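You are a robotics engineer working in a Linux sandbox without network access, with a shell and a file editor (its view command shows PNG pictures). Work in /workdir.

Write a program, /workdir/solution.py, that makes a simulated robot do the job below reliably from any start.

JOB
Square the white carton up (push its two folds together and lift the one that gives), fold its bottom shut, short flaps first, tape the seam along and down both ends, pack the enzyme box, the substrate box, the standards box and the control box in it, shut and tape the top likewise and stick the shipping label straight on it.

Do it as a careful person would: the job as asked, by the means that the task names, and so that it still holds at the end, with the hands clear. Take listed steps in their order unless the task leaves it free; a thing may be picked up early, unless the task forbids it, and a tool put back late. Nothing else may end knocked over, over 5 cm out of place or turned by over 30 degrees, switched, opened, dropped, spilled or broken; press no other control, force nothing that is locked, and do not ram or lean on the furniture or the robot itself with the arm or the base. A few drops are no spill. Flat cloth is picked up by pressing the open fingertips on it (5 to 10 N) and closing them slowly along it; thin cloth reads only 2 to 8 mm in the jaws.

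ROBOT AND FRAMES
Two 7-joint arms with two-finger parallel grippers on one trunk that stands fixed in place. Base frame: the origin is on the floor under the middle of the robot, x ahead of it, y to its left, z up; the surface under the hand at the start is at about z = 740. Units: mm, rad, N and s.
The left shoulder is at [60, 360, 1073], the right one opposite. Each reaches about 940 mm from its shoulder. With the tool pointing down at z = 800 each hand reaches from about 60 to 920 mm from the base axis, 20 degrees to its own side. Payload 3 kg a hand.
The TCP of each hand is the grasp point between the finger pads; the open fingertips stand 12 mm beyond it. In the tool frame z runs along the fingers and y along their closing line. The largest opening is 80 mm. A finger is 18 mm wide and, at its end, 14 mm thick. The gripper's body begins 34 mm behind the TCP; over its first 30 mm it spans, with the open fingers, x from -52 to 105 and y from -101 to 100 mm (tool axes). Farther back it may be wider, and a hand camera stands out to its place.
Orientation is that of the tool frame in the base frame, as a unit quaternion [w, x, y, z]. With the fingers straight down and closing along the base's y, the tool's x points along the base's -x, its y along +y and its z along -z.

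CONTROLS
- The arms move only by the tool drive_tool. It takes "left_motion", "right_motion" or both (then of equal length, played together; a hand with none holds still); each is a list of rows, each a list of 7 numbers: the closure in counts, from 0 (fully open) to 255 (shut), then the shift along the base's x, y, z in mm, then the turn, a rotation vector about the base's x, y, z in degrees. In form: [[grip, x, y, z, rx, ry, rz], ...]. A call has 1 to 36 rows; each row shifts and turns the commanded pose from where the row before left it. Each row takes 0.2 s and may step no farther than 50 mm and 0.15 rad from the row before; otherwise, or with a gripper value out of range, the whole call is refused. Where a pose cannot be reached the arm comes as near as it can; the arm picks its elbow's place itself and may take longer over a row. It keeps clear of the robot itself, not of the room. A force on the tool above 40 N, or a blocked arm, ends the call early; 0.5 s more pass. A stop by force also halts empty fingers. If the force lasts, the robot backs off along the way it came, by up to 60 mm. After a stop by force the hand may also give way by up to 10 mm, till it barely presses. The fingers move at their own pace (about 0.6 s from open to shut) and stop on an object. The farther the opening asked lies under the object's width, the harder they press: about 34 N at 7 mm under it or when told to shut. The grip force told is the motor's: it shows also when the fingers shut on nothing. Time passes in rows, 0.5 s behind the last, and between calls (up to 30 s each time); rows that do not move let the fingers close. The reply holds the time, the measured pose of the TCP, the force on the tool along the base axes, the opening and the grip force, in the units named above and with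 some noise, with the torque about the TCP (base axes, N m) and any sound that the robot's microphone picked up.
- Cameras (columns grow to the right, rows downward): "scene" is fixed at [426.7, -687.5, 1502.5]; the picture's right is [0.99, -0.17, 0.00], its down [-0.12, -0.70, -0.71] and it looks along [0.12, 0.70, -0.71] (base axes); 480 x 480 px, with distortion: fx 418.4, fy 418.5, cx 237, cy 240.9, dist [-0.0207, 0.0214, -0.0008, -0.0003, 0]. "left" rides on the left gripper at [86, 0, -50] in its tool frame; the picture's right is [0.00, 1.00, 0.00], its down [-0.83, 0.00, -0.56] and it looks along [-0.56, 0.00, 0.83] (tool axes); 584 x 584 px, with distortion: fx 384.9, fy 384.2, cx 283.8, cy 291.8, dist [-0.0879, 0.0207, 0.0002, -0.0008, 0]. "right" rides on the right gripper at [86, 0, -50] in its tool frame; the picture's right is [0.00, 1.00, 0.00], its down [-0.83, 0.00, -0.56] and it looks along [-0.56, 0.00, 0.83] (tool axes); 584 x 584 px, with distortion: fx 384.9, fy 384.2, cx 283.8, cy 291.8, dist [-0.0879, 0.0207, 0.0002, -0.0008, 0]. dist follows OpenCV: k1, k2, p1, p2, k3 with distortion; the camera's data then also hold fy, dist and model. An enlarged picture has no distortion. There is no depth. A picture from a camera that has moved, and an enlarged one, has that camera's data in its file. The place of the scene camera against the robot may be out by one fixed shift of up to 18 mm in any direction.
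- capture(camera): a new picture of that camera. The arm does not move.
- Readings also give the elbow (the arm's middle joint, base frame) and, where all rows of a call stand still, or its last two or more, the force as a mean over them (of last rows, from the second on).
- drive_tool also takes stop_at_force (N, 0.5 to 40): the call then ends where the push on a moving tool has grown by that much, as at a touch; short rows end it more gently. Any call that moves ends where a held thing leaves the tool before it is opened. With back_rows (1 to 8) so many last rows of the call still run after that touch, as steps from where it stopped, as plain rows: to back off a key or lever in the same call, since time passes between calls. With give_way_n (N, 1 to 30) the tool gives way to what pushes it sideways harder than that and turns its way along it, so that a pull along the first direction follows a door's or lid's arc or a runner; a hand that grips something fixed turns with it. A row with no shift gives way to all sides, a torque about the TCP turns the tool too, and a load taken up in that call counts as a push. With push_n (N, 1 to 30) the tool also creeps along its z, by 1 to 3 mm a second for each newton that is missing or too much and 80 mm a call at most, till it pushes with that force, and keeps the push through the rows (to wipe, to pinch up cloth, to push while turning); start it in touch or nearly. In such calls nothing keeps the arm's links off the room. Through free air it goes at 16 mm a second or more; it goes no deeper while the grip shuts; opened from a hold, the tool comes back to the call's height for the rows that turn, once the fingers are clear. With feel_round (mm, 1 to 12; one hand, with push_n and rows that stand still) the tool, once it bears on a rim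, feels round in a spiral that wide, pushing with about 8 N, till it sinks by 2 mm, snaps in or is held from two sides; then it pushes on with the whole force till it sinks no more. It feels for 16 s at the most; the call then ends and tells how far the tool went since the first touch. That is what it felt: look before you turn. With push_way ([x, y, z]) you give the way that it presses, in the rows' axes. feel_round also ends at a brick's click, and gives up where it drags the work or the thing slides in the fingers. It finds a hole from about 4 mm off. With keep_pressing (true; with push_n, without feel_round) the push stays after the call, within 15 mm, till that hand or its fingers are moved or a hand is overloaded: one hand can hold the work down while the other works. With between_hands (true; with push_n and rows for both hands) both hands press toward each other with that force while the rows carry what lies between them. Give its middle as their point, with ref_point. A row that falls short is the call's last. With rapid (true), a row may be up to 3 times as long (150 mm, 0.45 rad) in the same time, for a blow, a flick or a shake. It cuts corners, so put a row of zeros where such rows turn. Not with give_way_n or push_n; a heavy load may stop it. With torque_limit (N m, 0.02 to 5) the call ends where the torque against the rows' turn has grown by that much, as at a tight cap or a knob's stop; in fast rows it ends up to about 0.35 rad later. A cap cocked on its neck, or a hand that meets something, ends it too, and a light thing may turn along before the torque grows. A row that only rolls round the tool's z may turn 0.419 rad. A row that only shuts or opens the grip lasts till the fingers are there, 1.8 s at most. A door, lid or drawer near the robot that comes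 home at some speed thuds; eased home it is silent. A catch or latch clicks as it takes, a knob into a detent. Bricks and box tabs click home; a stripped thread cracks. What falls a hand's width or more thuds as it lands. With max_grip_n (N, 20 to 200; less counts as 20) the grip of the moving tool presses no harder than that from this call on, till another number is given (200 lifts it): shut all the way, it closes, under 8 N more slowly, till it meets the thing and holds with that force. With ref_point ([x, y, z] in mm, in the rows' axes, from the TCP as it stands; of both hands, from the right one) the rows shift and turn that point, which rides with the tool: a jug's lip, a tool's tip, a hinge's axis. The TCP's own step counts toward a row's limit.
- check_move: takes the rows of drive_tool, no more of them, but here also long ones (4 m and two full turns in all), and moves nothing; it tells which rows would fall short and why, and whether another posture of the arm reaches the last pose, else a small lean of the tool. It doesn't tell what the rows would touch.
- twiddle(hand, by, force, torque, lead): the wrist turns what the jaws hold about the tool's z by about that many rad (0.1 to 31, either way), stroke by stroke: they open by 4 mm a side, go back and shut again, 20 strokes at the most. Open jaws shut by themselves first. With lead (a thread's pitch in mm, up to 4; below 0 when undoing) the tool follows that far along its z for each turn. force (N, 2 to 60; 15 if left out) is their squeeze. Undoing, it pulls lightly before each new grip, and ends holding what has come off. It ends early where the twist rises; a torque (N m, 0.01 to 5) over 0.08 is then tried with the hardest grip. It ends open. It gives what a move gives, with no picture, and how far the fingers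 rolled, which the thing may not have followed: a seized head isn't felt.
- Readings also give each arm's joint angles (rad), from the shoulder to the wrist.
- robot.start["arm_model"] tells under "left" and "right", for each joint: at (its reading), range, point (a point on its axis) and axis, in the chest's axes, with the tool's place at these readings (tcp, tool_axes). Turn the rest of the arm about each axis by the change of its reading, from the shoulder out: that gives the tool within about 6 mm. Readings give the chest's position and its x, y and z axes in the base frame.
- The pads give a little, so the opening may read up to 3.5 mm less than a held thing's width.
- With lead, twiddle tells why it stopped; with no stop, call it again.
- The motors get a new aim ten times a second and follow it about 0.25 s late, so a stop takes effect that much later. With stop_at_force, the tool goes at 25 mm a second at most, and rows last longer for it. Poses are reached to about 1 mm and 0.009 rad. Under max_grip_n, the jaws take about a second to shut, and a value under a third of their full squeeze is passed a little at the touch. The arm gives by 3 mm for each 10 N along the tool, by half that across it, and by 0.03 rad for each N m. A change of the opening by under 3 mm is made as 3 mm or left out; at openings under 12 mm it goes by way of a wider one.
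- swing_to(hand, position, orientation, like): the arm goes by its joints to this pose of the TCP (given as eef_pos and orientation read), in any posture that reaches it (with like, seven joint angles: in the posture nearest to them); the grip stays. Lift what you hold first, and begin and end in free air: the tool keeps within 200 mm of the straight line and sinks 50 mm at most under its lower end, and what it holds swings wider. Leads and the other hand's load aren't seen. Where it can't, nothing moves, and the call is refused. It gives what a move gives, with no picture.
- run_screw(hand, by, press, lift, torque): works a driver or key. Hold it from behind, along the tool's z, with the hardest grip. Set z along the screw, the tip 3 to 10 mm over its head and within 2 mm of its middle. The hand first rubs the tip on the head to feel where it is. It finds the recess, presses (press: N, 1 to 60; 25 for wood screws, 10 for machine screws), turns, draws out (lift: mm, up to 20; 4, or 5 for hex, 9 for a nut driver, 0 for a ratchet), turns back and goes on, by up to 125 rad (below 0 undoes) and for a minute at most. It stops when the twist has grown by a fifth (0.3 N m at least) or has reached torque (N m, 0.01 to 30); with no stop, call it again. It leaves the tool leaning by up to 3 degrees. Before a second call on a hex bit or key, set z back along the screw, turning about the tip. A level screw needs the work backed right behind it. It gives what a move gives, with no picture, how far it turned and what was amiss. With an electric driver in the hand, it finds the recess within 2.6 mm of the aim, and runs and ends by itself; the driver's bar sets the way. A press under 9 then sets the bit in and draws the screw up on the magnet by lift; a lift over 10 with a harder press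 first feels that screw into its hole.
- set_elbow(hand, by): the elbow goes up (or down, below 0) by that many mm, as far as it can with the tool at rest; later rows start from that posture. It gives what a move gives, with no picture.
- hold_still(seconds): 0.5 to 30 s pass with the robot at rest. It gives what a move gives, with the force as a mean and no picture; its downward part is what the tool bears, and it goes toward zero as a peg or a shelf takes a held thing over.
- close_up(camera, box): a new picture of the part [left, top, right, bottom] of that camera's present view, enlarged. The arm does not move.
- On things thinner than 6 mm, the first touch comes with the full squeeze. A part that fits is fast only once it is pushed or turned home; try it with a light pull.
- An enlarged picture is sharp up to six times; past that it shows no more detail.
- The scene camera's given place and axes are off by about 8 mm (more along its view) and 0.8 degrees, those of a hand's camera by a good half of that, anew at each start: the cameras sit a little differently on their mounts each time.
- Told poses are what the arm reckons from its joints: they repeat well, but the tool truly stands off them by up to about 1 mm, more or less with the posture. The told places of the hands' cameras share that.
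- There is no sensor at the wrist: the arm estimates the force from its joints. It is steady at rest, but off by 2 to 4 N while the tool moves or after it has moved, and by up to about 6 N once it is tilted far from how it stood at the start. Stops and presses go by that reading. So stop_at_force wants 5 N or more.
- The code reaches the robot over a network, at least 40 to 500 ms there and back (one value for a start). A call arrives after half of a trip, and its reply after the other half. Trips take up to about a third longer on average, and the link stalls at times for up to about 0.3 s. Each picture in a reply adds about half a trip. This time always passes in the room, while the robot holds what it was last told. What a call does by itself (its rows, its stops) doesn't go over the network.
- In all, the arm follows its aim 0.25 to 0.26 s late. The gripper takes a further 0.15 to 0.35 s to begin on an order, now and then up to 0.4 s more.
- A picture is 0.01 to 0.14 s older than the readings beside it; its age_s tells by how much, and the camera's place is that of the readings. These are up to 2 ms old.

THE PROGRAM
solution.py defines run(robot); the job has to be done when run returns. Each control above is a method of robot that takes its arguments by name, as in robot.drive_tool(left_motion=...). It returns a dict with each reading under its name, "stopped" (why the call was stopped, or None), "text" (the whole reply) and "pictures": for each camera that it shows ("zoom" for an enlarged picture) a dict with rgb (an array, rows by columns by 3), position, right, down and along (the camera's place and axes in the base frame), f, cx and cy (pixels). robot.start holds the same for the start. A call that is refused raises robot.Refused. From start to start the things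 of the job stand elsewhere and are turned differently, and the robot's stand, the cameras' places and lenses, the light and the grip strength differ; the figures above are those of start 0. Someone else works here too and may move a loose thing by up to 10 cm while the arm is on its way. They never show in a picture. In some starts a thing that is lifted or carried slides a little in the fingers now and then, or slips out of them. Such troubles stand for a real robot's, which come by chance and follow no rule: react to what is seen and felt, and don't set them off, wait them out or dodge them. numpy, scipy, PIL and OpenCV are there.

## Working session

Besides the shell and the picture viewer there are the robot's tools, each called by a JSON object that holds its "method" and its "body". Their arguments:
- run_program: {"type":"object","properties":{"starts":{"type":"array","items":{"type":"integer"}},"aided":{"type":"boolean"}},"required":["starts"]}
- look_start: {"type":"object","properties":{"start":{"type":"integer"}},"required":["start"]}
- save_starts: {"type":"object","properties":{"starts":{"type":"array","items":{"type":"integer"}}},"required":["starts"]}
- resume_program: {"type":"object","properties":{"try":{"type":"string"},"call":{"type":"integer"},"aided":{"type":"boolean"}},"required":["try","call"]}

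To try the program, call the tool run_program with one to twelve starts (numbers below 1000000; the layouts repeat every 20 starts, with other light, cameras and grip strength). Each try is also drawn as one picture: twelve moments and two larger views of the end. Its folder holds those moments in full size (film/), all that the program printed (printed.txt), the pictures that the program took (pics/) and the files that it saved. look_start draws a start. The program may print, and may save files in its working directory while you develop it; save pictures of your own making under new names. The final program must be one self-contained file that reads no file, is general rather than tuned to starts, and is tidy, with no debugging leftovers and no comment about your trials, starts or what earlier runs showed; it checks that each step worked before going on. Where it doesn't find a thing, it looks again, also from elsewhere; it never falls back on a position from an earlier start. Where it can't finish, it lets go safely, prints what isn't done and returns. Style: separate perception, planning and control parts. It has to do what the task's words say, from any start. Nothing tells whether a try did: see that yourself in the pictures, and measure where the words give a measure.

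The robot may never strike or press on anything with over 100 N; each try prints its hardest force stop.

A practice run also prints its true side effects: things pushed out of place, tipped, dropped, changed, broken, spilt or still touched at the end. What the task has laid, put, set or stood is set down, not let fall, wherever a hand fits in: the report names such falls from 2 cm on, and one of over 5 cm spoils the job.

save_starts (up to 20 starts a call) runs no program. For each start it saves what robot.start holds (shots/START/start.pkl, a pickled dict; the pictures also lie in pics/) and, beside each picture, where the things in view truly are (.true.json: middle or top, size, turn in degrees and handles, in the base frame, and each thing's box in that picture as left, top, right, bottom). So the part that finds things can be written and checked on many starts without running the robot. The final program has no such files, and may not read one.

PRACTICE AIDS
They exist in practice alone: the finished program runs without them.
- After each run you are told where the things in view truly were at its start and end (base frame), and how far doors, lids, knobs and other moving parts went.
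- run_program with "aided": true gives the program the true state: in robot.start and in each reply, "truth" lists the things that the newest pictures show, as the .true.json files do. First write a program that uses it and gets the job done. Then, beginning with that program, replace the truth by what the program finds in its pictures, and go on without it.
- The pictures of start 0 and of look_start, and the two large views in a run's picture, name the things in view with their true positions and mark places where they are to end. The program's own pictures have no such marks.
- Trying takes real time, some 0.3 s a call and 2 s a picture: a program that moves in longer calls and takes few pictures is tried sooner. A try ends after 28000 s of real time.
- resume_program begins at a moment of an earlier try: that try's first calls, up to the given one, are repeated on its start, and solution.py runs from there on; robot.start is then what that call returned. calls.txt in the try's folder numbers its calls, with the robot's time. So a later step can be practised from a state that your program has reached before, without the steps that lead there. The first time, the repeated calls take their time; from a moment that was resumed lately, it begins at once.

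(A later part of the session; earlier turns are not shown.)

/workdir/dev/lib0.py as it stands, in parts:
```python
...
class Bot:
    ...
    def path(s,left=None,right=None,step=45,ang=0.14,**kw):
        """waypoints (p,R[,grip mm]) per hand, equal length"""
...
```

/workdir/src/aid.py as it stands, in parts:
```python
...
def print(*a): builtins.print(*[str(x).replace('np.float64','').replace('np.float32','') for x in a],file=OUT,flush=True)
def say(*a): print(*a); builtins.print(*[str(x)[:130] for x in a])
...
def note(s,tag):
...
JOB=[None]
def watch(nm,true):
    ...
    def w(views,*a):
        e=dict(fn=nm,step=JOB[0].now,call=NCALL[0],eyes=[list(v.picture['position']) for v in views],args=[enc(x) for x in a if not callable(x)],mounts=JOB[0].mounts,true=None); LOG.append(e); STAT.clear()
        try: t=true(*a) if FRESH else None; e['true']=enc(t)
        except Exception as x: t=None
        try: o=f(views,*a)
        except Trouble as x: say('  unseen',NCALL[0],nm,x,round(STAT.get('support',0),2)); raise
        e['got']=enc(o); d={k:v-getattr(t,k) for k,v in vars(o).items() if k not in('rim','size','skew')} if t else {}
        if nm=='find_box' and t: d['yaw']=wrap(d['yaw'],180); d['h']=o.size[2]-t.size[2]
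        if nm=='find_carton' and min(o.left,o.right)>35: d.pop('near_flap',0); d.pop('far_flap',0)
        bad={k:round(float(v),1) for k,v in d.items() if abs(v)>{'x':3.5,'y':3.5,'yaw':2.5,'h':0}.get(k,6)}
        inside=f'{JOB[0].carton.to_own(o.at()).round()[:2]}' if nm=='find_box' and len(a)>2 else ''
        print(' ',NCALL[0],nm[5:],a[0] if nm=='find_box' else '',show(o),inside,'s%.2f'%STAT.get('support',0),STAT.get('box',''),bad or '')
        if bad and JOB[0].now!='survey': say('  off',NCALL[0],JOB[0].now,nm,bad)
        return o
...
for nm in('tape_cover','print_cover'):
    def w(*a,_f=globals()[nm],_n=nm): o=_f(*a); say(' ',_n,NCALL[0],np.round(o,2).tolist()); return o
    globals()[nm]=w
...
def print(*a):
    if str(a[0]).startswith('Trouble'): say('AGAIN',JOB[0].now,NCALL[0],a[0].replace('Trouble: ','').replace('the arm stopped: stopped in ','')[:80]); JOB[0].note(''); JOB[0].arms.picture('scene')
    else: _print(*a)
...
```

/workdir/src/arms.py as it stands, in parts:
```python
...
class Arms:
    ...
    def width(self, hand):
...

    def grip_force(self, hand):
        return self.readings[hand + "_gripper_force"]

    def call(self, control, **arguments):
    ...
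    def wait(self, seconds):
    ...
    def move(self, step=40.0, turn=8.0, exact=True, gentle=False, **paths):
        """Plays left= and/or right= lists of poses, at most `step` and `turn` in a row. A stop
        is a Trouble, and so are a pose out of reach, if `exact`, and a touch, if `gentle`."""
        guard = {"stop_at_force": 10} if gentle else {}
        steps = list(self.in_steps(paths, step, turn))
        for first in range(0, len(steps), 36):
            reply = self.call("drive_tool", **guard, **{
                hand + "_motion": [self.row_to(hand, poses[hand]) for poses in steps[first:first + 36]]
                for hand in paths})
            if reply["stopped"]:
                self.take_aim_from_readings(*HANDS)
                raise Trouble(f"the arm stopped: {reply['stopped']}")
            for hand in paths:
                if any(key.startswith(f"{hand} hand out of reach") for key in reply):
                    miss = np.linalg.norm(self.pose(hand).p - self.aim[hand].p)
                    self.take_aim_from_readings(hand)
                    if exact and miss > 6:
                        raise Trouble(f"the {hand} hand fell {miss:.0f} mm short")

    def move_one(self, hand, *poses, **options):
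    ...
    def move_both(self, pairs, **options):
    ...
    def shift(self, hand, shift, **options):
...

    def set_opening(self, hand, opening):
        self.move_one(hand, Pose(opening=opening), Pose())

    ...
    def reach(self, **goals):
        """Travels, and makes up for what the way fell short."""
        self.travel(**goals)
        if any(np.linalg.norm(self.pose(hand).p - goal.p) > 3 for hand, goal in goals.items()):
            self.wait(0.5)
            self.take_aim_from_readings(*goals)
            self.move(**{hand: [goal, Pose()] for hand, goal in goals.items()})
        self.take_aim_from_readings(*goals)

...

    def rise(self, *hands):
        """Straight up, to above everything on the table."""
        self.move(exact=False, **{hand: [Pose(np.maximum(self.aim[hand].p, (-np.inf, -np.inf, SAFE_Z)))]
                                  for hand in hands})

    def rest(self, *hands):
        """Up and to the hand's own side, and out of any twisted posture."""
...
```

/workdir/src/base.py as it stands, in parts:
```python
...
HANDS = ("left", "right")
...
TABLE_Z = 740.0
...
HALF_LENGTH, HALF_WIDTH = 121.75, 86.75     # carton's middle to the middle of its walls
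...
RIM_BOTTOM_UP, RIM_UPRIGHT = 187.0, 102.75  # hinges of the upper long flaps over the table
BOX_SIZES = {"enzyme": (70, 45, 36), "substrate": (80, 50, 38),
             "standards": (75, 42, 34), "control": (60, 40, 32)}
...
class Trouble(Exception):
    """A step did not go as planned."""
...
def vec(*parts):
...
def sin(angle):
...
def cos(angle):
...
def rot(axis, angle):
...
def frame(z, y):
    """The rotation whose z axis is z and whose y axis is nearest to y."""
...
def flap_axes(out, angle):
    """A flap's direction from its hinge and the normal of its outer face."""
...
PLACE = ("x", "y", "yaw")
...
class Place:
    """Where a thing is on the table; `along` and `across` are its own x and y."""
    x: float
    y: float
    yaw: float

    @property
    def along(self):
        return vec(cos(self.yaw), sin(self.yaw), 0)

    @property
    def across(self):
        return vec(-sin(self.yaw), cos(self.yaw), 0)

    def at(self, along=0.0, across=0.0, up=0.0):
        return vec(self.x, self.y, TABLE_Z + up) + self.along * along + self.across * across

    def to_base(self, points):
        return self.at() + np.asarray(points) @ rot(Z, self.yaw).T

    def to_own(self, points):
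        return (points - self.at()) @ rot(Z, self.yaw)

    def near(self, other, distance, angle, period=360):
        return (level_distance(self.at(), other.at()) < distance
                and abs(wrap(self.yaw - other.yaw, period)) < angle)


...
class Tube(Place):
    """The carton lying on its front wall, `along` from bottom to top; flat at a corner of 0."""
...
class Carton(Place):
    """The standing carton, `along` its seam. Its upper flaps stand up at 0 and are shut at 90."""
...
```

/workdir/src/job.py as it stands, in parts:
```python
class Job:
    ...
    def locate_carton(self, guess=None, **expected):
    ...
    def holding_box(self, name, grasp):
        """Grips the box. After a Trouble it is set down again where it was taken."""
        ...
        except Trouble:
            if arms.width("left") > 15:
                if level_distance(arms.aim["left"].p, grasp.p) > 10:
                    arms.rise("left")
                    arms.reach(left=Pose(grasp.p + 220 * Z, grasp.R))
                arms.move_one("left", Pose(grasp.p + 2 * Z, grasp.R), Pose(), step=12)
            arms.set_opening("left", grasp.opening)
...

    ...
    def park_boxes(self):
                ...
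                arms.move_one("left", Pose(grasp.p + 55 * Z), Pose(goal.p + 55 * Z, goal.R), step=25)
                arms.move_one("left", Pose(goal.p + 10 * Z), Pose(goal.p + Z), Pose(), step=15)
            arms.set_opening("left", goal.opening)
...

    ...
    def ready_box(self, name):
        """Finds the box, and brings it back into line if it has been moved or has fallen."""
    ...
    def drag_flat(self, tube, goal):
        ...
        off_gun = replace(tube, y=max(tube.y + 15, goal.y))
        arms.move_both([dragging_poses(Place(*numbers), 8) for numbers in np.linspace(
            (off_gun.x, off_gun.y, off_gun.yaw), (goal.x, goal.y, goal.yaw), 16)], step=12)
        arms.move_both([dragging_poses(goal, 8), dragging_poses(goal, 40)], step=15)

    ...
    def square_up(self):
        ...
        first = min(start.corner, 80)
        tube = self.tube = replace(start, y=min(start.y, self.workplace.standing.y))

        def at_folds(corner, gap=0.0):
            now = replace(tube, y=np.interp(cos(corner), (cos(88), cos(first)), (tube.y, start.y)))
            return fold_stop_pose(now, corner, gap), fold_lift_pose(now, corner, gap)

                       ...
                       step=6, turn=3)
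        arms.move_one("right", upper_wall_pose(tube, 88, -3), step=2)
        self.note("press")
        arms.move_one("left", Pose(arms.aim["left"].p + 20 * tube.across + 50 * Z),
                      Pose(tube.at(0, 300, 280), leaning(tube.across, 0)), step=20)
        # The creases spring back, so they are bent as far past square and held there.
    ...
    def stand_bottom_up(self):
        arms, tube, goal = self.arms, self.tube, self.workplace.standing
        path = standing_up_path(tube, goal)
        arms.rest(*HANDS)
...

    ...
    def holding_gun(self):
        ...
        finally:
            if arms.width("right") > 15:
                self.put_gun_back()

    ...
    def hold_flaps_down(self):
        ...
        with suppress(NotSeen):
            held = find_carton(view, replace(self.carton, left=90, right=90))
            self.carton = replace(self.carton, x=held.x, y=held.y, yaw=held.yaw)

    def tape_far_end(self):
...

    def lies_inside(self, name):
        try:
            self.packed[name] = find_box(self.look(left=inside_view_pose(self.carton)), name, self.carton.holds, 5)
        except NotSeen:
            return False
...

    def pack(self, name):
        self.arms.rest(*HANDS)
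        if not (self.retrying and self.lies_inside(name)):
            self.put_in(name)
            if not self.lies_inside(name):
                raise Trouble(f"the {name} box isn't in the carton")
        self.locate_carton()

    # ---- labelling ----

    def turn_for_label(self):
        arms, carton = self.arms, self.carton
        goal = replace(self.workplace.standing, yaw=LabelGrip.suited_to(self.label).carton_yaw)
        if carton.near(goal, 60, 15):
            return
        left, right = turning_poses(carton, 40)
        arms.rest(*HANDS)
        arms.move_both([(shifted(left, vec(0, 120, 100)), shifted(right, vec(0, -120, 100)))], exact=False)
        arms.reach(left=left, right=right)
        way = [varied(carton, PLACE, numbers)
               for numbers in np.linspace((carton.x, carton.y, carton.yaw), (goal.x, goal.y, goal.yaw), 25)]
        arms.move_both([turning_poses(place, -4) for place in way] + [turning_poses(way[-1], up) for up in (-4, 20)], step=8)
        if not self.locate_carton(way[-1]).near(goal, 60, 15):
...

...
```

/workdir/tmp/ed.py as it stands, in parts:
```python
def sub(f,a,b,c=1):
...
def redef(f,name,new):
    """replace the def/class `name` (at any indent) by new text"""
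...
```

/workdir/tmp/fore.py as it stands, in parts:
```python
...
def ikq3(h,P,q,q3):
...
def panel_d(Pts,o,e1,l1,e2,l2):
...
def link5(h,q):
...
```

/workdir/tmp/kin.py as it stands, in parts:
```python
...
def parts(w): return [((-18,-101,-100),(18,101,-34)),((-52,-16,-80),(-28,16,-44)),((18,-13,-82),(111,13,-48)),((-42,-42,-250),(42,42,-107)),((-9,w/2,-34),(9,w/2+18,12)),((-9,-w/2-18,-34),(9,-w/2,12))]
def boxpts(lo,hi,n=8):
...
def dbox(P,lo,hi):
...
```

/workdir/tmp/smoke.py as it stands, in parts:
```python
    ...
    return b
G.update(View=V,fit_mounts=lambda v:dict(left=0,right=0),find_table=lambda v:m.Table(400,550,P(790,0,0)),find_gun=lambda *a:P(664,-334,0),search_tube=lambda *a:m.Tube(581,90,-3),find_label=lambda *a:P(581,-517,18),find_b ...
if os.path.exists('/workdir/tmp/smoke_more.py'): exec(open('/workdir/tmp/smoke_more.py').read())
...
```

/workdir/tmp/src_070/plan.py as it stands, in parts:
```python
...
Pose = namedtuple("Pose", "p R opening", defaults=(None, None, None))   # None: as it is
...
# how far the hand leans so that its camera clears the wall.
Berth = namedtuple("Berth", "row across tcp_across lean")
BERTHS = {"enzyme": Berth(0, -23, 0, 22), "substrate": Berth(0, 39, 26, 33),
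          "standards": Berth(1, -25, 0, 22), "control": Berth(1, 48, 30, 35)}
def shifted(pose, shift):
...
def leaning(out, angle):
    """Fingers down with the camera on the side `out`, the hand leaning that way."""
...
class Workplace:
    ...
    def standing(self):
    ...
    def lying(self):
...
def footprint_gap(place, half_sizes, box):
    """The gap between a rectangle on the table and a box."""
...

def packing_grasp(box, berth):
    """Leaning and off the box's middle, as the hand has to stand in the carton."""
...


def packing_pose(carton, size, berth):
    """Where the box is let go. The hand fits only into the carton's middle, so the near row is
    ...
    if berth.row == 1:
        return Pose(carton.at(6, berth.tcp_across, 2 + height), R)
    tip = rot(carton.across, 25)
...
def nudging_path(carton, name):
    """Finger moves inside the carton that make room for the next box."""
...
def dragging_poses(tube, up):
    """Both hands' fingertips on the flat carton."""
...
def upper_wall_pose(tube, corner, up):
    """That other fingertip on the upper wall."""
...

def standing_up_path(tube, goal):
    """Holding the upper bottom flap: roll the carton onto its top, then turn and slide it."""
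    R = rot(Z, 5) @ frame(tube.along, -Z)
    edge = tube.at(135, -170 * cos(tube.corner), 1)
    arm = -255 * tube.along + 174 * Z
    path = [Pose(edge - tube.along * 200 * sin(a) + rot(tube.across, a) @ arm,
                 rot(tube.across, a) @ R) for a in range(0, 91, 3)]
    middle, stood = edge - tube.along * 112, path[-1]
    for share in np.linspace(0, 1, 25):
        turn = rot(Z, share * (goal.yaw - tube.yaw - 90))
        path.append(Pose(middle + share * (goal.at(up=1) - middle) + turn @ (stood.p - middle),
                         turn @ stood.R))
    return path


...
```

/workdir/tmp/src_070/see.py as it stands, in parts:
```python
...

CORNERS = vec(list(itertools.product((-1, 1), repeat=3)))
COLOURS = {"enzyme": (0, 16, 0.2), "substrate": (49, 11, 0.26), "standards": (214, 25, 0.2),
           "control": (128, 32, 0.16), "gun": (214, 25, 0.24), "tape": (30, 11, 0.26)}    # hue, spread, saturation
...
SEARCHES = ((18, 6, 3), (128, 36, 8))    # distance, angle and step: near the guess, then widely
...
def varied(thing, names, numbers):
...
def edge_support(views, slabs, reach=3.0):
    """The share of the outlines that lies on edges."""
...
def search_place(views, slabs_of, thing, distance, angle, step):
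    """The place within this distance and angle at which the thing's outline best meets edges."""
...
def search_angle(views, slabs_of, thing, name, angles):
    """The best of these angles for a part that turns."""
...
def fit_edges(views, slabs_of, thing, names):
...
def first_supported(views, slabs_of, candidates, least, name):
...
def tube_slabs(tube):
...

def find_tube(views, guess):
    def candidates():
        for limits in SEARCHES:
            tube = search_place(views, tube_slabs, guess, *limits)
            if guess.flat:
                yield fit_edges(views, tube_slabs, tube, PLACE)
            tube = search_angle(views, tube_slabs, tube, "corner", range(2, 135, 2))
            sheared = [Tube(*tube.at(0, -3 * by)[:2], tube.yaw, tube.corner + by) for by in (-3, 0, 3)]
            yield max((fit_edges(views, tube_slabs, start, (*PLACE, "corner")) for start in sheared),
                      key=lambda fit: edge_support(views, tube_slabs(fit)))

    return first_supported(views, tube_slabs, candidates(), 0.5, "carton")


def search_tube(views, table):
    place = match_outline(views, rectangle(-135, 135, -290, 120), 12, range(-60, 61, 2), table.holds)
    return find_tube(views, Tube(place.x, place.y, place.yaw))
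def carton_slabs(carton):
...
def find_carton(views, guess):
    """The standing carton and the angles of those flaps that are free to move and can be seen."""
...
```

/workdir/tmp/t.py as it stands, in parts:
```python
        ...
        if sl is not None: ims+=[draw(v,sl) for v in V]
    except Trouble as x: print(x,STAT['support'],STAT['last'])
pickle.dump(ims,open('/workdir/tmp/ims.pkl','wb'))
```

```bash
cd /workdir && sed -n '/^stand/,$p' runs/071_start26/log.txt | head -6 | cut -c1-170; grep -h -e " pinch " -e " stood " runs/071*/log.txt | sed 's/l\[.* r\[/r[/'; grep -h -B1 "^stand" runs/071*/log.txt | grep tube; cat tmp/kin.py; sed -n 1,30p tmp/fore.py
```

```text
stand 110 264.0
  swing 113 left [-1.2, -0.7, 0.9, 2.4, 0.6, 1.2, -0.6]
  short 115 right 12 [0.99, 0.32, 0.35, 1.99, -1.15, 1.31, 1.11]
  short 117 right 12 [0.99, 0.32, 0.35, 1.99, -1.15, 1.31, 1.11]
AGAIN stand 117 the right hand fell 12 mm short.
  117  l[0 0 2]w79.5q-0.1,-0.4,-0.0,2.4,-0.0,1.1,-0.2 r[-3 -1  4]w39.9q1.0,0.3,0.3,2.0,-1.1,1.3,1.1 
  109 pinch r[-1 -2 -2]w3.1q0.8,0.5,0.5,2.3,-2.1,1.6,1.1 
  111 stood r[ 1  0 -1]w3.1q0.4,0.2,0.3,2.0,-0.2,0.9,0.8 
  97 pinch r[ 0  0 -2]w3.2q0.9,0.6,0.4,2.2,-2.0,1.6,1.1 
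  99 stood r[1 1 0]w3.2q0.5,0.2,0.4,2.1,-0.2,0.9,0.9 
  115 pinch r[-1  0  4]w3.2q1.1,0.6,0.1,2.0,-2.1,1.4,1.1 
  95 pinch r[1 0 2]w3.2q0.7,0.4,0.5,2.5,-2.1,1.6,1.2 
  97 stood r[1 0 1]w3.2q0.4,0.1,0.2,2.2,-0.1,0.8,0.7 
  101 tube  518.7 109.6 0.2 89.9  s0.76  
  90 tube  519.2 143.4 -0.0 89.7  s0.78  
  108 tube  593.6 172.4 0.5 90.1  s0.76  
  87 tube  520.4 51.9 0.4 90.1  s0.75  
  109 tube  520.6 162.0 1.0 89.4  s0.76  
import sys,pickle; sys.path.insert(0,'/workdir/dev')
from lib0 import *
M=pickle.load(open('/workdir/shots/0/start.pkl','rb'))['arm_model']
LIM=np.array(M['left']['range'])
def rv(a,t):
    K=np.array([[0,-a[2],a[1]],[a[2],0,-a[0]],[-a[1],a[0],0]]); return np.eye(3)+np.sin(t)*K+(1-np.cos(t))*K@K
def fk(h,q):
    m=M[h]; R=np.eye(3); t=A(0,0,1073); P=[];Ax=[]
    for i in range(7):
        a=unit(m['axis'][i]); p=A(m['point'][i]); P.append(R@p+t); Ax.append(R@a); Q=rv(a,q[i]-m['at'][i]); t=t+R@(p-Q@p); R=R@Q
    return R@A(m['tcp'])+t,R@np.array(m['tool_axes']).T,np.array(P),np.array(Ax)
def margin(q): return np.minimum(q-LIM[:,0],LIM[:,1]-q)
def ik(h,p,R,q,it=30,ns=.02):
    q=np.array(q,float)
    for k in range(it):
        t,Q,P,Ax=fk(h,q); e=np.r_[(p-t)/300,Rot.from_matrix(R@Q.T).as_rotvec()]; J=np.vstack([np.cross(Ax,t-P).T/300,Ax.T])
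        Ji=J.T@np.linalg.inv(J@J.T+1e-3*np.eye(6)); g=np.exp(-(q-LIM[:,0])/.25)-np.exp(-(LIM[:,1]-q)/.25)-.03*q*A(0,0,1,0,0,0,0)
        d=Ji@e+(np.eye(7)-Ji@J)@g*ns*10*(k<it-3); d*=min(1,.3/max(abs(d).max(),1e-9)); q=np.clip(q+d,*LIM.T)
    t,Q,P,Ax=fk(h,q); return q,np.linalg.norm(p-t)+100*np.linalg.norm(Rot.from_matrix(R@Q.T).as_rotvec())
HOME={'left':A(0,-.2,0,2.4,0,.9,0),'right':A(0,-.2,0,2.4,0,.9,0)}
def track(h,W,q=None,show=True):
    q=HOME[h] if q is None else q; p0,R0,_,_=fk(h,q); worst=(9,0); emax=0
    for w in W:
        p,R=w[:2]; v=Rot.from_matrix(R@R0.T).as_rotvec(); n=int(max(np.linalg.norm(p-p0)/30,np.linalg.norm(v)/.1))+1
        for k in range(1,n+1):
            q,e=ik(h,p0+(p-p0)*k/n,Rot.from_rotvec(v*k/n).as_matrix()@R0,q,7); emax=max(emax,e); worst=min(worst,(margin(q).min(),margin(q).argmin()+1))
        p0,R0=p,R
        if show: print('  ',p,np.round(q,2).tolist(),round(e,1),'elbow',fk(h,q)[2][3])
    print(h,'worst margin %.2f j%d'%worst,'err %.1f'%emax); return q
import itertools,io,contextlib
sn=lambda a:np.sin(np.radians(a)); cs_=lambda a:np.cos(np.radians(a))
def parts(w): return [((-18,-101,-100),(18,101,-34)),((-52,-16,-80),(-28,16,-44)),((18,-13,-82),(111,13,-48)),((-42,-42,-250),(42,42,-107)),((-9,w/2,-34),(9,w/2+18,12)),((-9,-w/2-18,-34),(9,-w/2,12))]
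def boxpts(lo,hi,n=8):
    P=np.array(list(itertools.product(*[np.linspace(a,b,n) for a,b in zip(lo,hi)]))); return P[((P==lo)|(P==hi)).sum(1)>=1]
def hpts(p,R,w=0,k=6): return p+np.vstack([boxpts(*b) for b in parts(w)[:k]])@R.T
def dbox(P,lo,hi):
    d=np.maximum(A(lo)-P,P-A(hi)); return (np.linalg.norm(np.maximum(d,0),axis=1)+np.minimum(d.max(1),0)).min()
def hh(a,b):
    P=(hpts(*a)-b[0])@b[1]; return min(dbox(P,*x) for x in parts(b[2] if len(b)>2 else 0))
def trk(h,W,q=None):
    f=io.StringIO()
    with contextlib.redirect_stdout(f): q=track(h,W,q,False)
    w=f.getvalue().split(); return q,f'{w[3]}{w[4]}' if float(w[6])<1 else '  --  '
import sys; sys.path.insert(0,'/workdir/tmp')
import kin
exec(open('/workdir/src/base.py').read()+open('/workdir/src/plan.py').read())
np.set_printoptions(precision=2,suppress=True,linewidth=200)
def ikq3(h,P,q,q3):
    def f(x):
        qq=np.r_[x[:2],q3,x[2:]]; t,Q,_,_=kin.fk(h,qq); return np.r_[(P.p-t)/300,Rotation.from_matrix(P.R@Q.T).as_rotvec()]
    r=optimize.least_squares(f,np.delete(vec(q),2)); return np.r_[r.x[:2],q3,r.x[2:]],np.abs(r.fun).max()
def panel_d(Pts,o,e1,l1,e2,l2):
    d=Pts-o; a=np.clip(d@e1,-l1,l1); b=np.clip(d@e2,0,l2); return np.linalg.norm(d-np.outer(a,e1)-np.outer(b,e2),axis=1)
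def link5(h,q):
    t,Q,P,Ax=kin.fk(h,q); a5,a6=Ax[4],Ax[5]; c=P[5]+a6*((P[4]-P[5])@a6); back=a5*np.sign(a5@(P[3]-c))
    return c,a6,back
def clear(c,q):
    w,a6,back=link5('left',q); S=vec([w-a6*o+back*b for o,b in((0,0),(45,0),(85,0),(85,50),(75,100))]); r=vec(50,50,50,40,35)
    near=(panel_d(S,c.at(-HALF_LENGTH,0,99),c.across,85,Z,85.5)-r).min()
    right=(panel_d(S,c.at(0,-HALF_WIDTH,103),c.along,120,flap_axes(-c.across,-45)[0],85.5)-r).min()
    return round(near),round(right)
if __name__=='__main__':
  print(kin.LIM.T)
  for cx,cy in((520,112),(462,112),(590,60)):
    c=Carton(cx,cy,0)
    for (al,ac,up,ln) in((4,0,40,20),(-6,36,40,36),(-6,36,40,30),(6,30,34,35),(6,0,36,22)):
        P=Pose(c.at(al,ac,up),leaning(c.across,-ln)); o=[]
        for q3 in(-.5,-.25,0,.25,.5,.8):
            q,e=ikq3('left',P,(.5,.6,0,2,-.5,1,-.6),q3); o.append(clear(c,q))
        print((cx,cy),(al,ac,up,ln),o,q)
  for cx,cy,rim in((520,112,187),(462,112,103),(462,60,103),(590,60,103)):
    c=Carton(cx,cy,0,rim); print(cx,cy,rim)
    for q3 in(0,.4,.8,1.2):
```

```bash
cd /workdir && cat > tmp/f2.py <<'EOF'
import sys; sys.path.insert(0,'/workdir/tmp')
from fore import *
def clear2(c,q):
    w,a6,back=link5('left',q); S=vec([w-a6*o+back*b for o,b in((0,0),(45,0),(85,0),(85,50),(75,100))]); r=vec(50,50,50,40,35)
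    near=(panel_d(S,c.at(-HALF_LENGTH,0,99),c.across,85,flap_axes(-c.along,-35)[0],85.5)-r).min()
    right=(panel_d(S,c.at(0,-HALF_WIDTH,103),c.along,120,flap_axes(-c.across,-42)[0],85.5)-r).min()
    return round(near),round(right)
for cx,cy in((460,163),(520,60),(520,115)):
    c=Carton(cx,cy,0)
    for (al,ac,up,ln) in((4,0,40,20),(-6,36,40,36),(-6,-2,40,19)):
        P=Pose(c.at(al,ac,up),leaning(c.across,-ln)); o=[]
        for q3 in(-1.2,-.9,-.5,0,.5):
            q,e=ikq3('left',P,(.5-q3,.6,0,2,-q3/2,1,-.9),q3); o.append(clear2(c,q))
        print((cx,cy),(al,ac,up,ln),o)
    for n in BERTHS:
        P=packing_pose(c,BOX_SIZES[n],BERTHS[n]); print('   ',n,[clear2(c,ikq3('left',P,(.7-q3,.6,0,2,-q3/2,1,-.9),q3)[0]) for q3 in(-1.2,-.9,-.5,0,.5)])
# hand clearance to carton
exec(open('/workdir/src/see.py').read())
c=Carton(0,0,0,RIM_UPRIGHT,-42,-42,-35,0); S=carton_slabs(c); names='lw lf rw rf fw ff nw nf'.split()
def hc(P,w):
    o=[]
    for k,b in enumerate(kin.parts(w)):
        pts=P.p+kin.boxpts(*b,n=25)@P.R.T; d=[]
        for s in S:
            h=np.linalg.norm(s[:,:3],axis=0); d.append(kin.dbox((pts-s[:,3])@(s[:,:3]/h),-h,h))
        o.append(f'{"body block cam wrist f1 f2".split()[k]}:{min(d):.0f}{names[np.argmin(d)]}')
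    return ' '.join(o)
for n in BERTHS:
    print(n,hc(packing_pose(c,BOX_SIZES[n],BERTHS[n]),BOX_SIZES[n][1]+24))
    seen=set()
    for P in nudging_path(c,n):
        if P.p[2]<790 and tuple(P.p) not in seen: seen.add(tuple(P.p)); print('   ',P.p,hc(P,P.opening))
EOF
python3 tmp/f2.py; for s in 20 24; do sed -n '/^near/,/^short2/p' runs/071_start$s/log.txt | grep -e " carton" -e " down" -e "\] s0" | sed 's/ r\[.*//; s/\[(.*//' | cut -c1-80; done; sed -n 250,260p runs/071_start21/calls.txt; ls runs/071_start21/film
```

```text
(460, 163) (4, 0, 40, 20) [(57, -11), (41, 1), (33, 45), (44, 77), (55, 97)]
(460, 163) (-6, 36, 40, 36) [(30, -35), (4, -1), (19, 45), (34, 68), (46, 83)]
(460, 163) (-6, -2, 40, 19) [(50, -9), (35, 3), (28, 48), (39, 79), (50, 100)]
    enzyme [(112, 4), (105, 16), (96, 34), (96, 54), (103, 73)]
    substrate [(90, -17), (79, -4), (76, 22), (81, 45), (91, 65)]
    standards [(55, -16), (39, -7), (30, 39), (42, 71), (54, 91)]
    control [(39, -31), (14, -15), (22, 35), (38, 61), (50, 77)]
(520, 60) (4, 0, 40, 20) [(51, -9), (38, 4), (31, 37), (41, 71), (53, 95)]
(520, 60) (-6, 36, 40, 36) [(24, -47), (6, -11), (11, 29), (27, 58), (42, 78)]
(520, 60) (-6, -2, 40, 19) [(44, -7), (32, 6), (26, 39), (37, 73), (48, 98)]
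    enzyme [(92, 10), (102, 19), (96, 35), (97, 56), (105, 78)]
    substrate [(69, -15), (77, -3), (76, 19), (81, 44), (93, 67)]
    standards [(50, -17), (37, -4), (28, 30), (39, 64), (52, 88)]
    control [(32, -48), (16, -20), (16, 21), (31, 51), (45, 71)]
(520, 115) (4, 0, 40, 20) [(56, -11), (43, -1), (30, 34), (40, 68), (52, 92)]
(520, 115) (-6, 36, 40, 36) [(26, -43), (7, -14), (11, 30), (27, 58), (41, 76)]
(520, 115) (-6, -2, 40, 19) [(49, -9), (37, 1), (25, 36), (36, 71), (47, 94)]
    enzyme [(104, 6), (105, 15), (97, 32), (96, 53), (103, 74)]
    substrate [(81, -17), (80, -6), (76, 17), (80, 41), (90, 63)]
    standards [(54, -18), (41, -9), (27, 28), (38, 62), (50, 85)]
    control [(35, -38), (17, -24), (16, 21), (31, 51), (44, 70)]
enzyme body:13fw block:7rw cam:9lf wrist:6rf f1:64rw f2:39nw
    [  4.   0. 780.] body:15fw block:9rw cam:11lf wrist:22rf f1:65rw f2:65rw
    [ -6.  36. 780.] body:13nw block:32rw cam:18lf wrist:19rf f1:35lw f2:35lw
    [ -6.  -2. 780.] body:13nw block:8rw cam:10lf wrist:22rf f1:63rw f2:61nw
    [ -6.   8. 780.] body:13nw block:13rw cam:13lf wrist:20rf f1:64lw f2:61nw
substrate body:11nf block:24rw cam:14lf wrist:7rf f1:45lw f2:35nw
    [  4.  34. 780.] body:15fw block:30rw cam:19lf wrist:17rf f1:37lw f2:37lw
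standards body:13fw block:7rw cam:13lf wrist:15rf f1:63fw f2:64rw
control body:13fw block:27rw cam:16lf wrist:13rf f1:41lw f2:41lw
  251 carton  520.4 121.3 -2.3 102.8 -43.9 -42.6 -34.4 -0.9 2.1  s0.73  
  265 down l[ 0  1 -2]w43.7q0.3,0.6,0.2,1.9,-0.3,1.2,-0.9
  271 box enzyme 463.6 74.7 86.8 (70, 45, 36) [-55. -49.] s0.61 
  275 carton  520.2 121.6 -2.5 102.8 -43.6 -42.9 -34.7 -0.9 2.3  s0.71  
  289 down l[-2 -2 -2]w49.1q0.6,0.6,0.0,1.9,-0.3,1.2,-1.0
  294 box substrate 452.3 166.2 78.1 (80, 50, 38) [-70.  42.] s0.68 
  298 carton  519.3 121.8 -2.3 102.8 -43.8 -42.8 -34.2 -0.8 2.1  s0.72  
  312 down l[-2 -1  1]w41.0q0.9,0.6,-0.3,2.1,-0.2,0.7,-0.8
  317 box standards 524.9 96.8 88.8 (75, 42, 34) [  7. -25.] s0.86 
  321 carton  519.2 121.9 -2.3 102.8 -43.7 -42.9 -34.1 -0.8 2.3  s0.72  
  335 down l[-1 -2 -2]w39.8q1.0,0.6,-0.4,2.1,-0.4,0.8,-0.7
  340 box control 528.6 171.2 87.2 (60, 40, 32) [ 7. 50.] s0.83 
  344 carton  518.9 122.0 -2.3 102.8 -43.7 -43.0 -34.1 -0.8 2.2  s0.73  
  235 carton  520.6 65.9 -2.3 102.8 -43.6 -41.7 -34.4 -1.9 2.0  s0.74  
  249 down l[ 0 -1  0]w43.6q0.6,0.7,-0.0,1.8,-0.1,1.2,-1.0
  255 box enzyme 462.6 22.4 88.2 (70, 45, 36) [-56. -46.] s0.67 
  259 carton  520.3 65.9 -2.3 102.8 -42.1 -41.8 -34.7 -1.8 2.0  s0.71  
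  273 down l[ 0 -1 -1]w48.6q1.0,0.7,-0.4,1.8,-0.0,1.3,-1.1
  278 box substrate 451.6 111.1 78.5 (80, 50, 38) [-70.  42.] s0.86 
  282 carton  518.5 67.1 -2.0 102.8 -43.4 -41.9 -34.3 -0.4 2.0  s0.72  
  297 down l[1 0 1]w40.3q0.5,0.6,0.2,2.0,-0.6,0.9,-0.5
  302 box standards 523.7 42.1 86.6 (75, 42, 34) [  6. -25.] s0.75 
  306 carton  518.2 66.9 -2.1 102.8 -42.1 -41.8 -34.3 -1.7 2.0  s0.72  
  320 down l[ 0 -1  0]w39.6q0.5,0.7,0.2,1.9,-0.7,1.1,-0.5
  325 box control 527.3 116.7 87.8 (60, 40, 32) [ 7. 50.] s0.85 
  329 carton  518.2 66.7 -2.1 102.8 -42.2 -41.7 -34.4 -1.7 2.0  s0.71  
250 591.3 s drive_tool
251 593.5 s drive_tool
252 596.9 s drive_tool
253 599.6 s drive_tool
254 601.8 s drive_tool
255 603.2 s drive_tool
256 611.6 s drive_tool
257 615.6 s drive_tool
258 617.8 s drive_tool
259 619.1 s drive_tool
260 619.2 s capture
00_0s.png
01_48s.png
02_100s.png
03_150s.png
04_257s.png
05_375s.png
06_581s.png
07_764s.png
08_918s.png
09_1004s.png
10_1121s.png
11_1184s.png
```

```bash
cd /workdir
cat > tmp/e2.py <<'EOF'
import sys; sys.path.insert(0,'/workdir/tmp')
from ed import *
# arms
sub('arms','''    def grip_force(self, hand):
        return self.readings[hand + "_gripper_force"]
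''','''    def miss(self, hand, goal):
        """How far the hand is from a pose, in mm or in degrees."""
        pose = self.pose(hand)
        return max(np.linalg.norm(pose.p - goal.p), np.degrees(Rotation.from_matrix(pose.R @ goal.R.T).magnitude()))

    def still_holds(self, hand):
        self.wait(1.5)
        return self.width(hand) > 15
''')
sub('arms',"miss = np.linalg.norm(self.pose(hand).p - self.aim[hand].p)","miss = self.miss(hand, self.aim[hand])")
sub('arms',"if any(np.linalg.norm(self.pose(hand).p - goal.p) > 3 for","if any(self.miss(hand, goal) > 3 for")
sub('arms','''    def set_opening(''','''    def set_down(self, hand, goal, slack):
        """Moves gently to a pose; what the hand holds may touch down up to `slack` before it."""
        try:
            self.move_one(hand, Pose(goal.p, goal.R), step=4, gentle=True)
        except Trouble:
            if self.miss(hand, goal) > slack:
                raise

    def set_opening(''')
sub('arms','''    def rise(''','''    def raise_elbow(self, hand):
        if abs(self.readings[hand + "_joint angles"][2]) > 0.25:
            self.call("set_elbow", hand=hand, by=200)

    def rise(''')
# plan
sub('plan','''    @property
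    def slots(''','''    @property
    def squared(self):
        """Turned, if need be, so that the right wrist finds room beside the left shoulder."""
        y = min(self.lying.y, self.standing.y)
        return Place(self.lying.x, y, np.interp(y, (90, 180), (0, 13)))

    @property
    def slots(''')
redef('plan','standing_up_path','''
def standing_up_path(tube, goal):
    """Holding the upper bottom flap: roll the carton onto its top, and turn and slide it."""
    R = rot(Z, 5) @ frame(tube.along, -Z)
    edge = tube.at(135, -170 * cos(tube.corner), 1)
    arm = -255 * tube.along + 174 * Z
    middle, path = edge - tube.along * 137, []
    for progress in np.linspace(0, 1, 51):
        angle, share = np.interp(progress, (0, 0.6), (0, 90)), np.interp(progress, (0.3, 1), (0, 1))
        roll, turn = rot(tube.across, angle), rot(Z, share * (goal.yaw - tube.yaw - 90))
        rolled = edge - tube.along * 225 * sin(angle) + roll @ arm
        path.append(Pose(middle + share * (goal.at(up=1) - middle) + turn @ (rolled - middle), turn @ roll @ R))
    return path
''')
sub('plan','''Berth = namedtuple("Berth", "row across tcp_across lean")''','''Berth = namedtuple("Berth", "row across tcp_across lean floor", defaults=(0,))''')
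sub('plan',"carton.at(6, berth.tcp_across, 2 + height)","carton.at(6, berth.tcp_across, 2 + height + berth.floor)")
sub('plan','''def packing_grasp(''','''def free_berth(carton, name, size, packed):
    """The box's own berth; if that is taken, the one in the other row; else on top of what lies there."""
    def in_the_way(row):
        place = Place(*carton.at((-19 - size[1] / 2, 6)[row], own.across)[:2], carton.yaw)
        return [box for box in packed if footprint_gap(place, (size[1] / 2, size[0] / 2), box) < -1]

    own = BERTHS[name]
    for row in (own.row, 1 - own.row):
        if not in_the_way(row):
            return own._replace(row=row)
    return own._replace(row=1, floor=max(box.size[2] for box in in_the_way(1)))


def packing_grasp(''')
redef('plan','nudging_path','''
def nudging_path(carton, name, box):
    """Finger moves that push a box of the near row out of the way of the next, as far as is still needed."""
    def pose(along, across, up, lean, opening):
        return Pose(carton.at(along, across, up), leaning(carton.across, -lean), opening)

    far_side, left_side, _ = carton.to_own(box.to_base(CORNERS * box.size / 2)).max(0)
    across, lean, widest = (0, 20, 45) if BERTHS[name].across < 0 else (34, 36, 65)
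    path = []
    if -widest / 2 < far_side < -11:
        path += [pose(4, across, 75, lean, 0)] * 3
        path += [pose(4, across, 40, lean, w) for w in (0, *range(15, widest + 1, 10), widest, 30)]
        path += [pose(4, across, 75, lean, 30)]
    if name == "enzyme" and far_side < -11 and -5 < left_side < 22:
        aside = [(36, 75, 36), (36, 75, 36), (36, 40, 36), (-2, 40, 19), (8, 40, 24), (8, 75, 24)]
        path += [pose(-6, *numbers, 70) for numbers in aside]
    return path
''')
sub('see','CORNERS = vec(list(itertools.product((-1, 1), repeat=3)))\n','')
sub('base','HANDS = ','CORNERS = np.array(list(itertools.product((-1.0, 1.0), repeat=3)))\nHANDS = ')
redef('see','find_tube','''
def find_tube(views, guess):
    def candidates():
        starts = [(guess, limits) for limits in SEARCHES]
        starts += [(replace(guess, corner=corner), (128, 12, 8)) for corner in (30, 2, 15, 45, 60, 75, 90)]
        for start, limits in starts:
            tube = search_place(views, tube_slabs, start, *limits)
            if tube.flat:
                yield fit_edges(views, tube_slabs, tube, PLACE)
            tube = search_angle(views, tube_slabs, tube, "corner", range(2, 135, 2))
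            sheared = [Tube(*tube.at(0, -3 * by)[:2], tube.yaw, tube.corner + by) for by in (-3, 0, 3)]
            yield max((fit_edges(views, tube_slabs, shape, (*PLACE, "corner")) for shape in sheared),
                      key=lambda fit: edge_support(views, tube_slabs(fit)))

    return first_supported(views, tube_slabs, candidates(), 0.58, "carton")
''')
# job
sub('job','''            if arms.width("left") > 15:
                if level''','''            if arms.still_holds("left"):
                if level''')
sub('job','''                arms.move_one("left", Pose(grasp.p + 2 * Z, grasp.R), Pose(), step=12)''','''                arms.set_down("left", shifted(grasp, Z), 15)''')
sub('job','if arms.width("right") > 15:','if arms.still_holds("right"):')
sub('job','''                arms.move_one("left", Pose(goal.p + 10 * Z), Pose(goal.p + Z), Pose(), step=15)''','''                arms.set_down("left", shifted(goal, Z), 15)''')
sub('job','''        tube = self.tube = replace(start, y=min(start.y, self.workplace.standing.y))

        def at_folds(corner, gap=0.0):
            now = replace(tube, y=np.interp(cos(corner), (cos(88), cos(first)), (tube.y, start.y)))
''','''        tube = self.tube = start.towards(self.workplace.squared)

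        def at_folds(corner, gap=0.0):
            now = start.towards(tube, (cos(first) - cos(corner)) / (cos(first) - cos(88)))
''')
sub('job','''        arms.move_one("right", upper_wall_pose(tube, 88, -3), step=2)
        self.note("press")
        arms.move_one("left", Pose(arms.aim["left"].p + 20 * tube.across + 50 * Z),
''','''        arms.move_one("right", upper_wall_pose(tube, 88, -2), step=2)
        self.note("press")
        arms.shift("left", 16 * tube.across - 4 * Z, step=1.5)
        arms.move_one("left", Pose(arms.aim["left"].p + 20 * tube.across + 50 * Z),
''')
sub('base','''    def near(self''','''    def towards(self, other, share=1.0):
        """The same thing moved to another place, or part of the way."""
        return replace(self, **{name: getattr(self, name) * (1 - share) + getattr(other, name) * share
                                for name in PLACE})

    def near(self''')
sub('job','''        way = [varied(carton, PLACE, numbers)
               for numbers in np.linspace((carton.x, carton.y, carton.yaw), (goal.x, goal.y, goal.yaw), 25)]
''','''        way = [carton.towards(goal, share) for share in np.linspace(0, 1, 25)]
''')
sub('job','''        arms.move_both([dragging_poses(Place(*numbers), 8) for numbers in np.linspace(
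            (off_gun.x, off_gun.y, off_gun.yaw), (goal.x, goal.y, goal.yaw), 16)], step=12)
''','''        arms.move_both([dragging_poses(off_gun.towards(goal, share), 8) for share in np.linspace(0, 1, 16)], step=12)
''')
sub('job','''            held = find_carton(view, replace(self.carton, left=90, right=90))
            self.carton = replace(self.carton, x=held.x, y=held.y, yaw=held.yaw)
''','''            self.carton = self.carton.towards(find_carton(view, replace(self.carton, left=90, right=90)))
''')
redef('job','put_in','''
    def reach_over_carton(self, pose):
        """Above a pose in the carton, with the elbow up so that the forearm will clear the flaps."""
        self.arms.reach(left=pose._replace(p=vec(*pose.p[:2], TABLE_Z + 240)))
        self.arms.raise_elbow("left")
        self.note("above")

    def put_in(self, name):
        arms, carton, box = self.arms, self.carton, self.ready_box(name)
        berth = free_berth(carton, name, box.size, self.packed.values())
        grasp, goal = packing_grasp(box, berth), packing_pose(carton, box.size, berth)
        entry = shifted(goal, 35 * Z + (5, -6)[berth.row] * carton.along)
        off_edge = grasp.p - 70 * box.leftwards
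        arms.reach(left=shifted(grasp, 150 * Z))
        with self.holding_box(name, grasp):
            arms.move_one("left", Pose(grasp.p + 6 * Z), Pose(off_edge + 20 * Z), step=12)
            arms.move_one("left", Pose(off_edge + 200 * Z), step=25)
            self.reach_over_carton(entry)
            arms.move_one("left", shifted(entry, 25 * Z), step=15)
            arms.move_one("left", entry, shifted(goal, 22 * Z), step=5, gentle=True)
            arms.set_down("left", goal, 14)
        self.note(f"down {tuple(berth)}")
        arms.set_opening("left", box.size[1] + (24, 12)[berth.row])
        arms.move_one("left", entry, step=8)
        arms.shift("left", 180 * Z, step=25)
''')
redef('job','pack','''
    def pack(self, name):
        arms = self.arms
        if not (self.retrying and self.lies_inside(name)):
            arms.rest(*HANDS)
            self.put_in(name)
            if not self.lies_inside(name):
                raise Trouble(f"the {name} box isn't in the carton")
        for _ in range(3):
            path = nudging_path(self.carton, name, self.packed[name])
            if path:
                self.reach_over_carton(path[0])
                arms.move_one("left", path[0], step=15)
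                arms.move_one("left", *path, step=6, turn=4, gentle=True)
                arms.shift("left", 180 * Z, step=25)
                self.lies_inside(name)
''')
sub('job','''    def lies_inside(self, name):
        try:''','''    def lies_inside(self, name):
        self.locate_carton()
        self.arms.rest("right")
        try:''')
sub('aid',"if bad and JOB[0].now!='survey'","if bad and JOB[0].now not in('survey','park')")
sub('aid',"except Trouble as x: say(","except Trouble as x: print(")
sub('aid',"say(' ',_n,NCALL[0],np.round(o,2).tolist())","(say if np.min(o)<(.95 if _n[0]=='t' else .12) else print)(' ',_n,NCALL[0],np.round(o,2).tolist())")
sub('aid',".replace('the arm stopped: stopped in ','')[:80]",".replace('the arm stopped: stopped in ','').replace('the force on the tool passed its limit','force').split(' (the')[0].split(';')[0][:80]")
EOF
python3 tmp/e2.py && ./b && python3 tmp/smoke.py
```

```text
smoke ok 493
```

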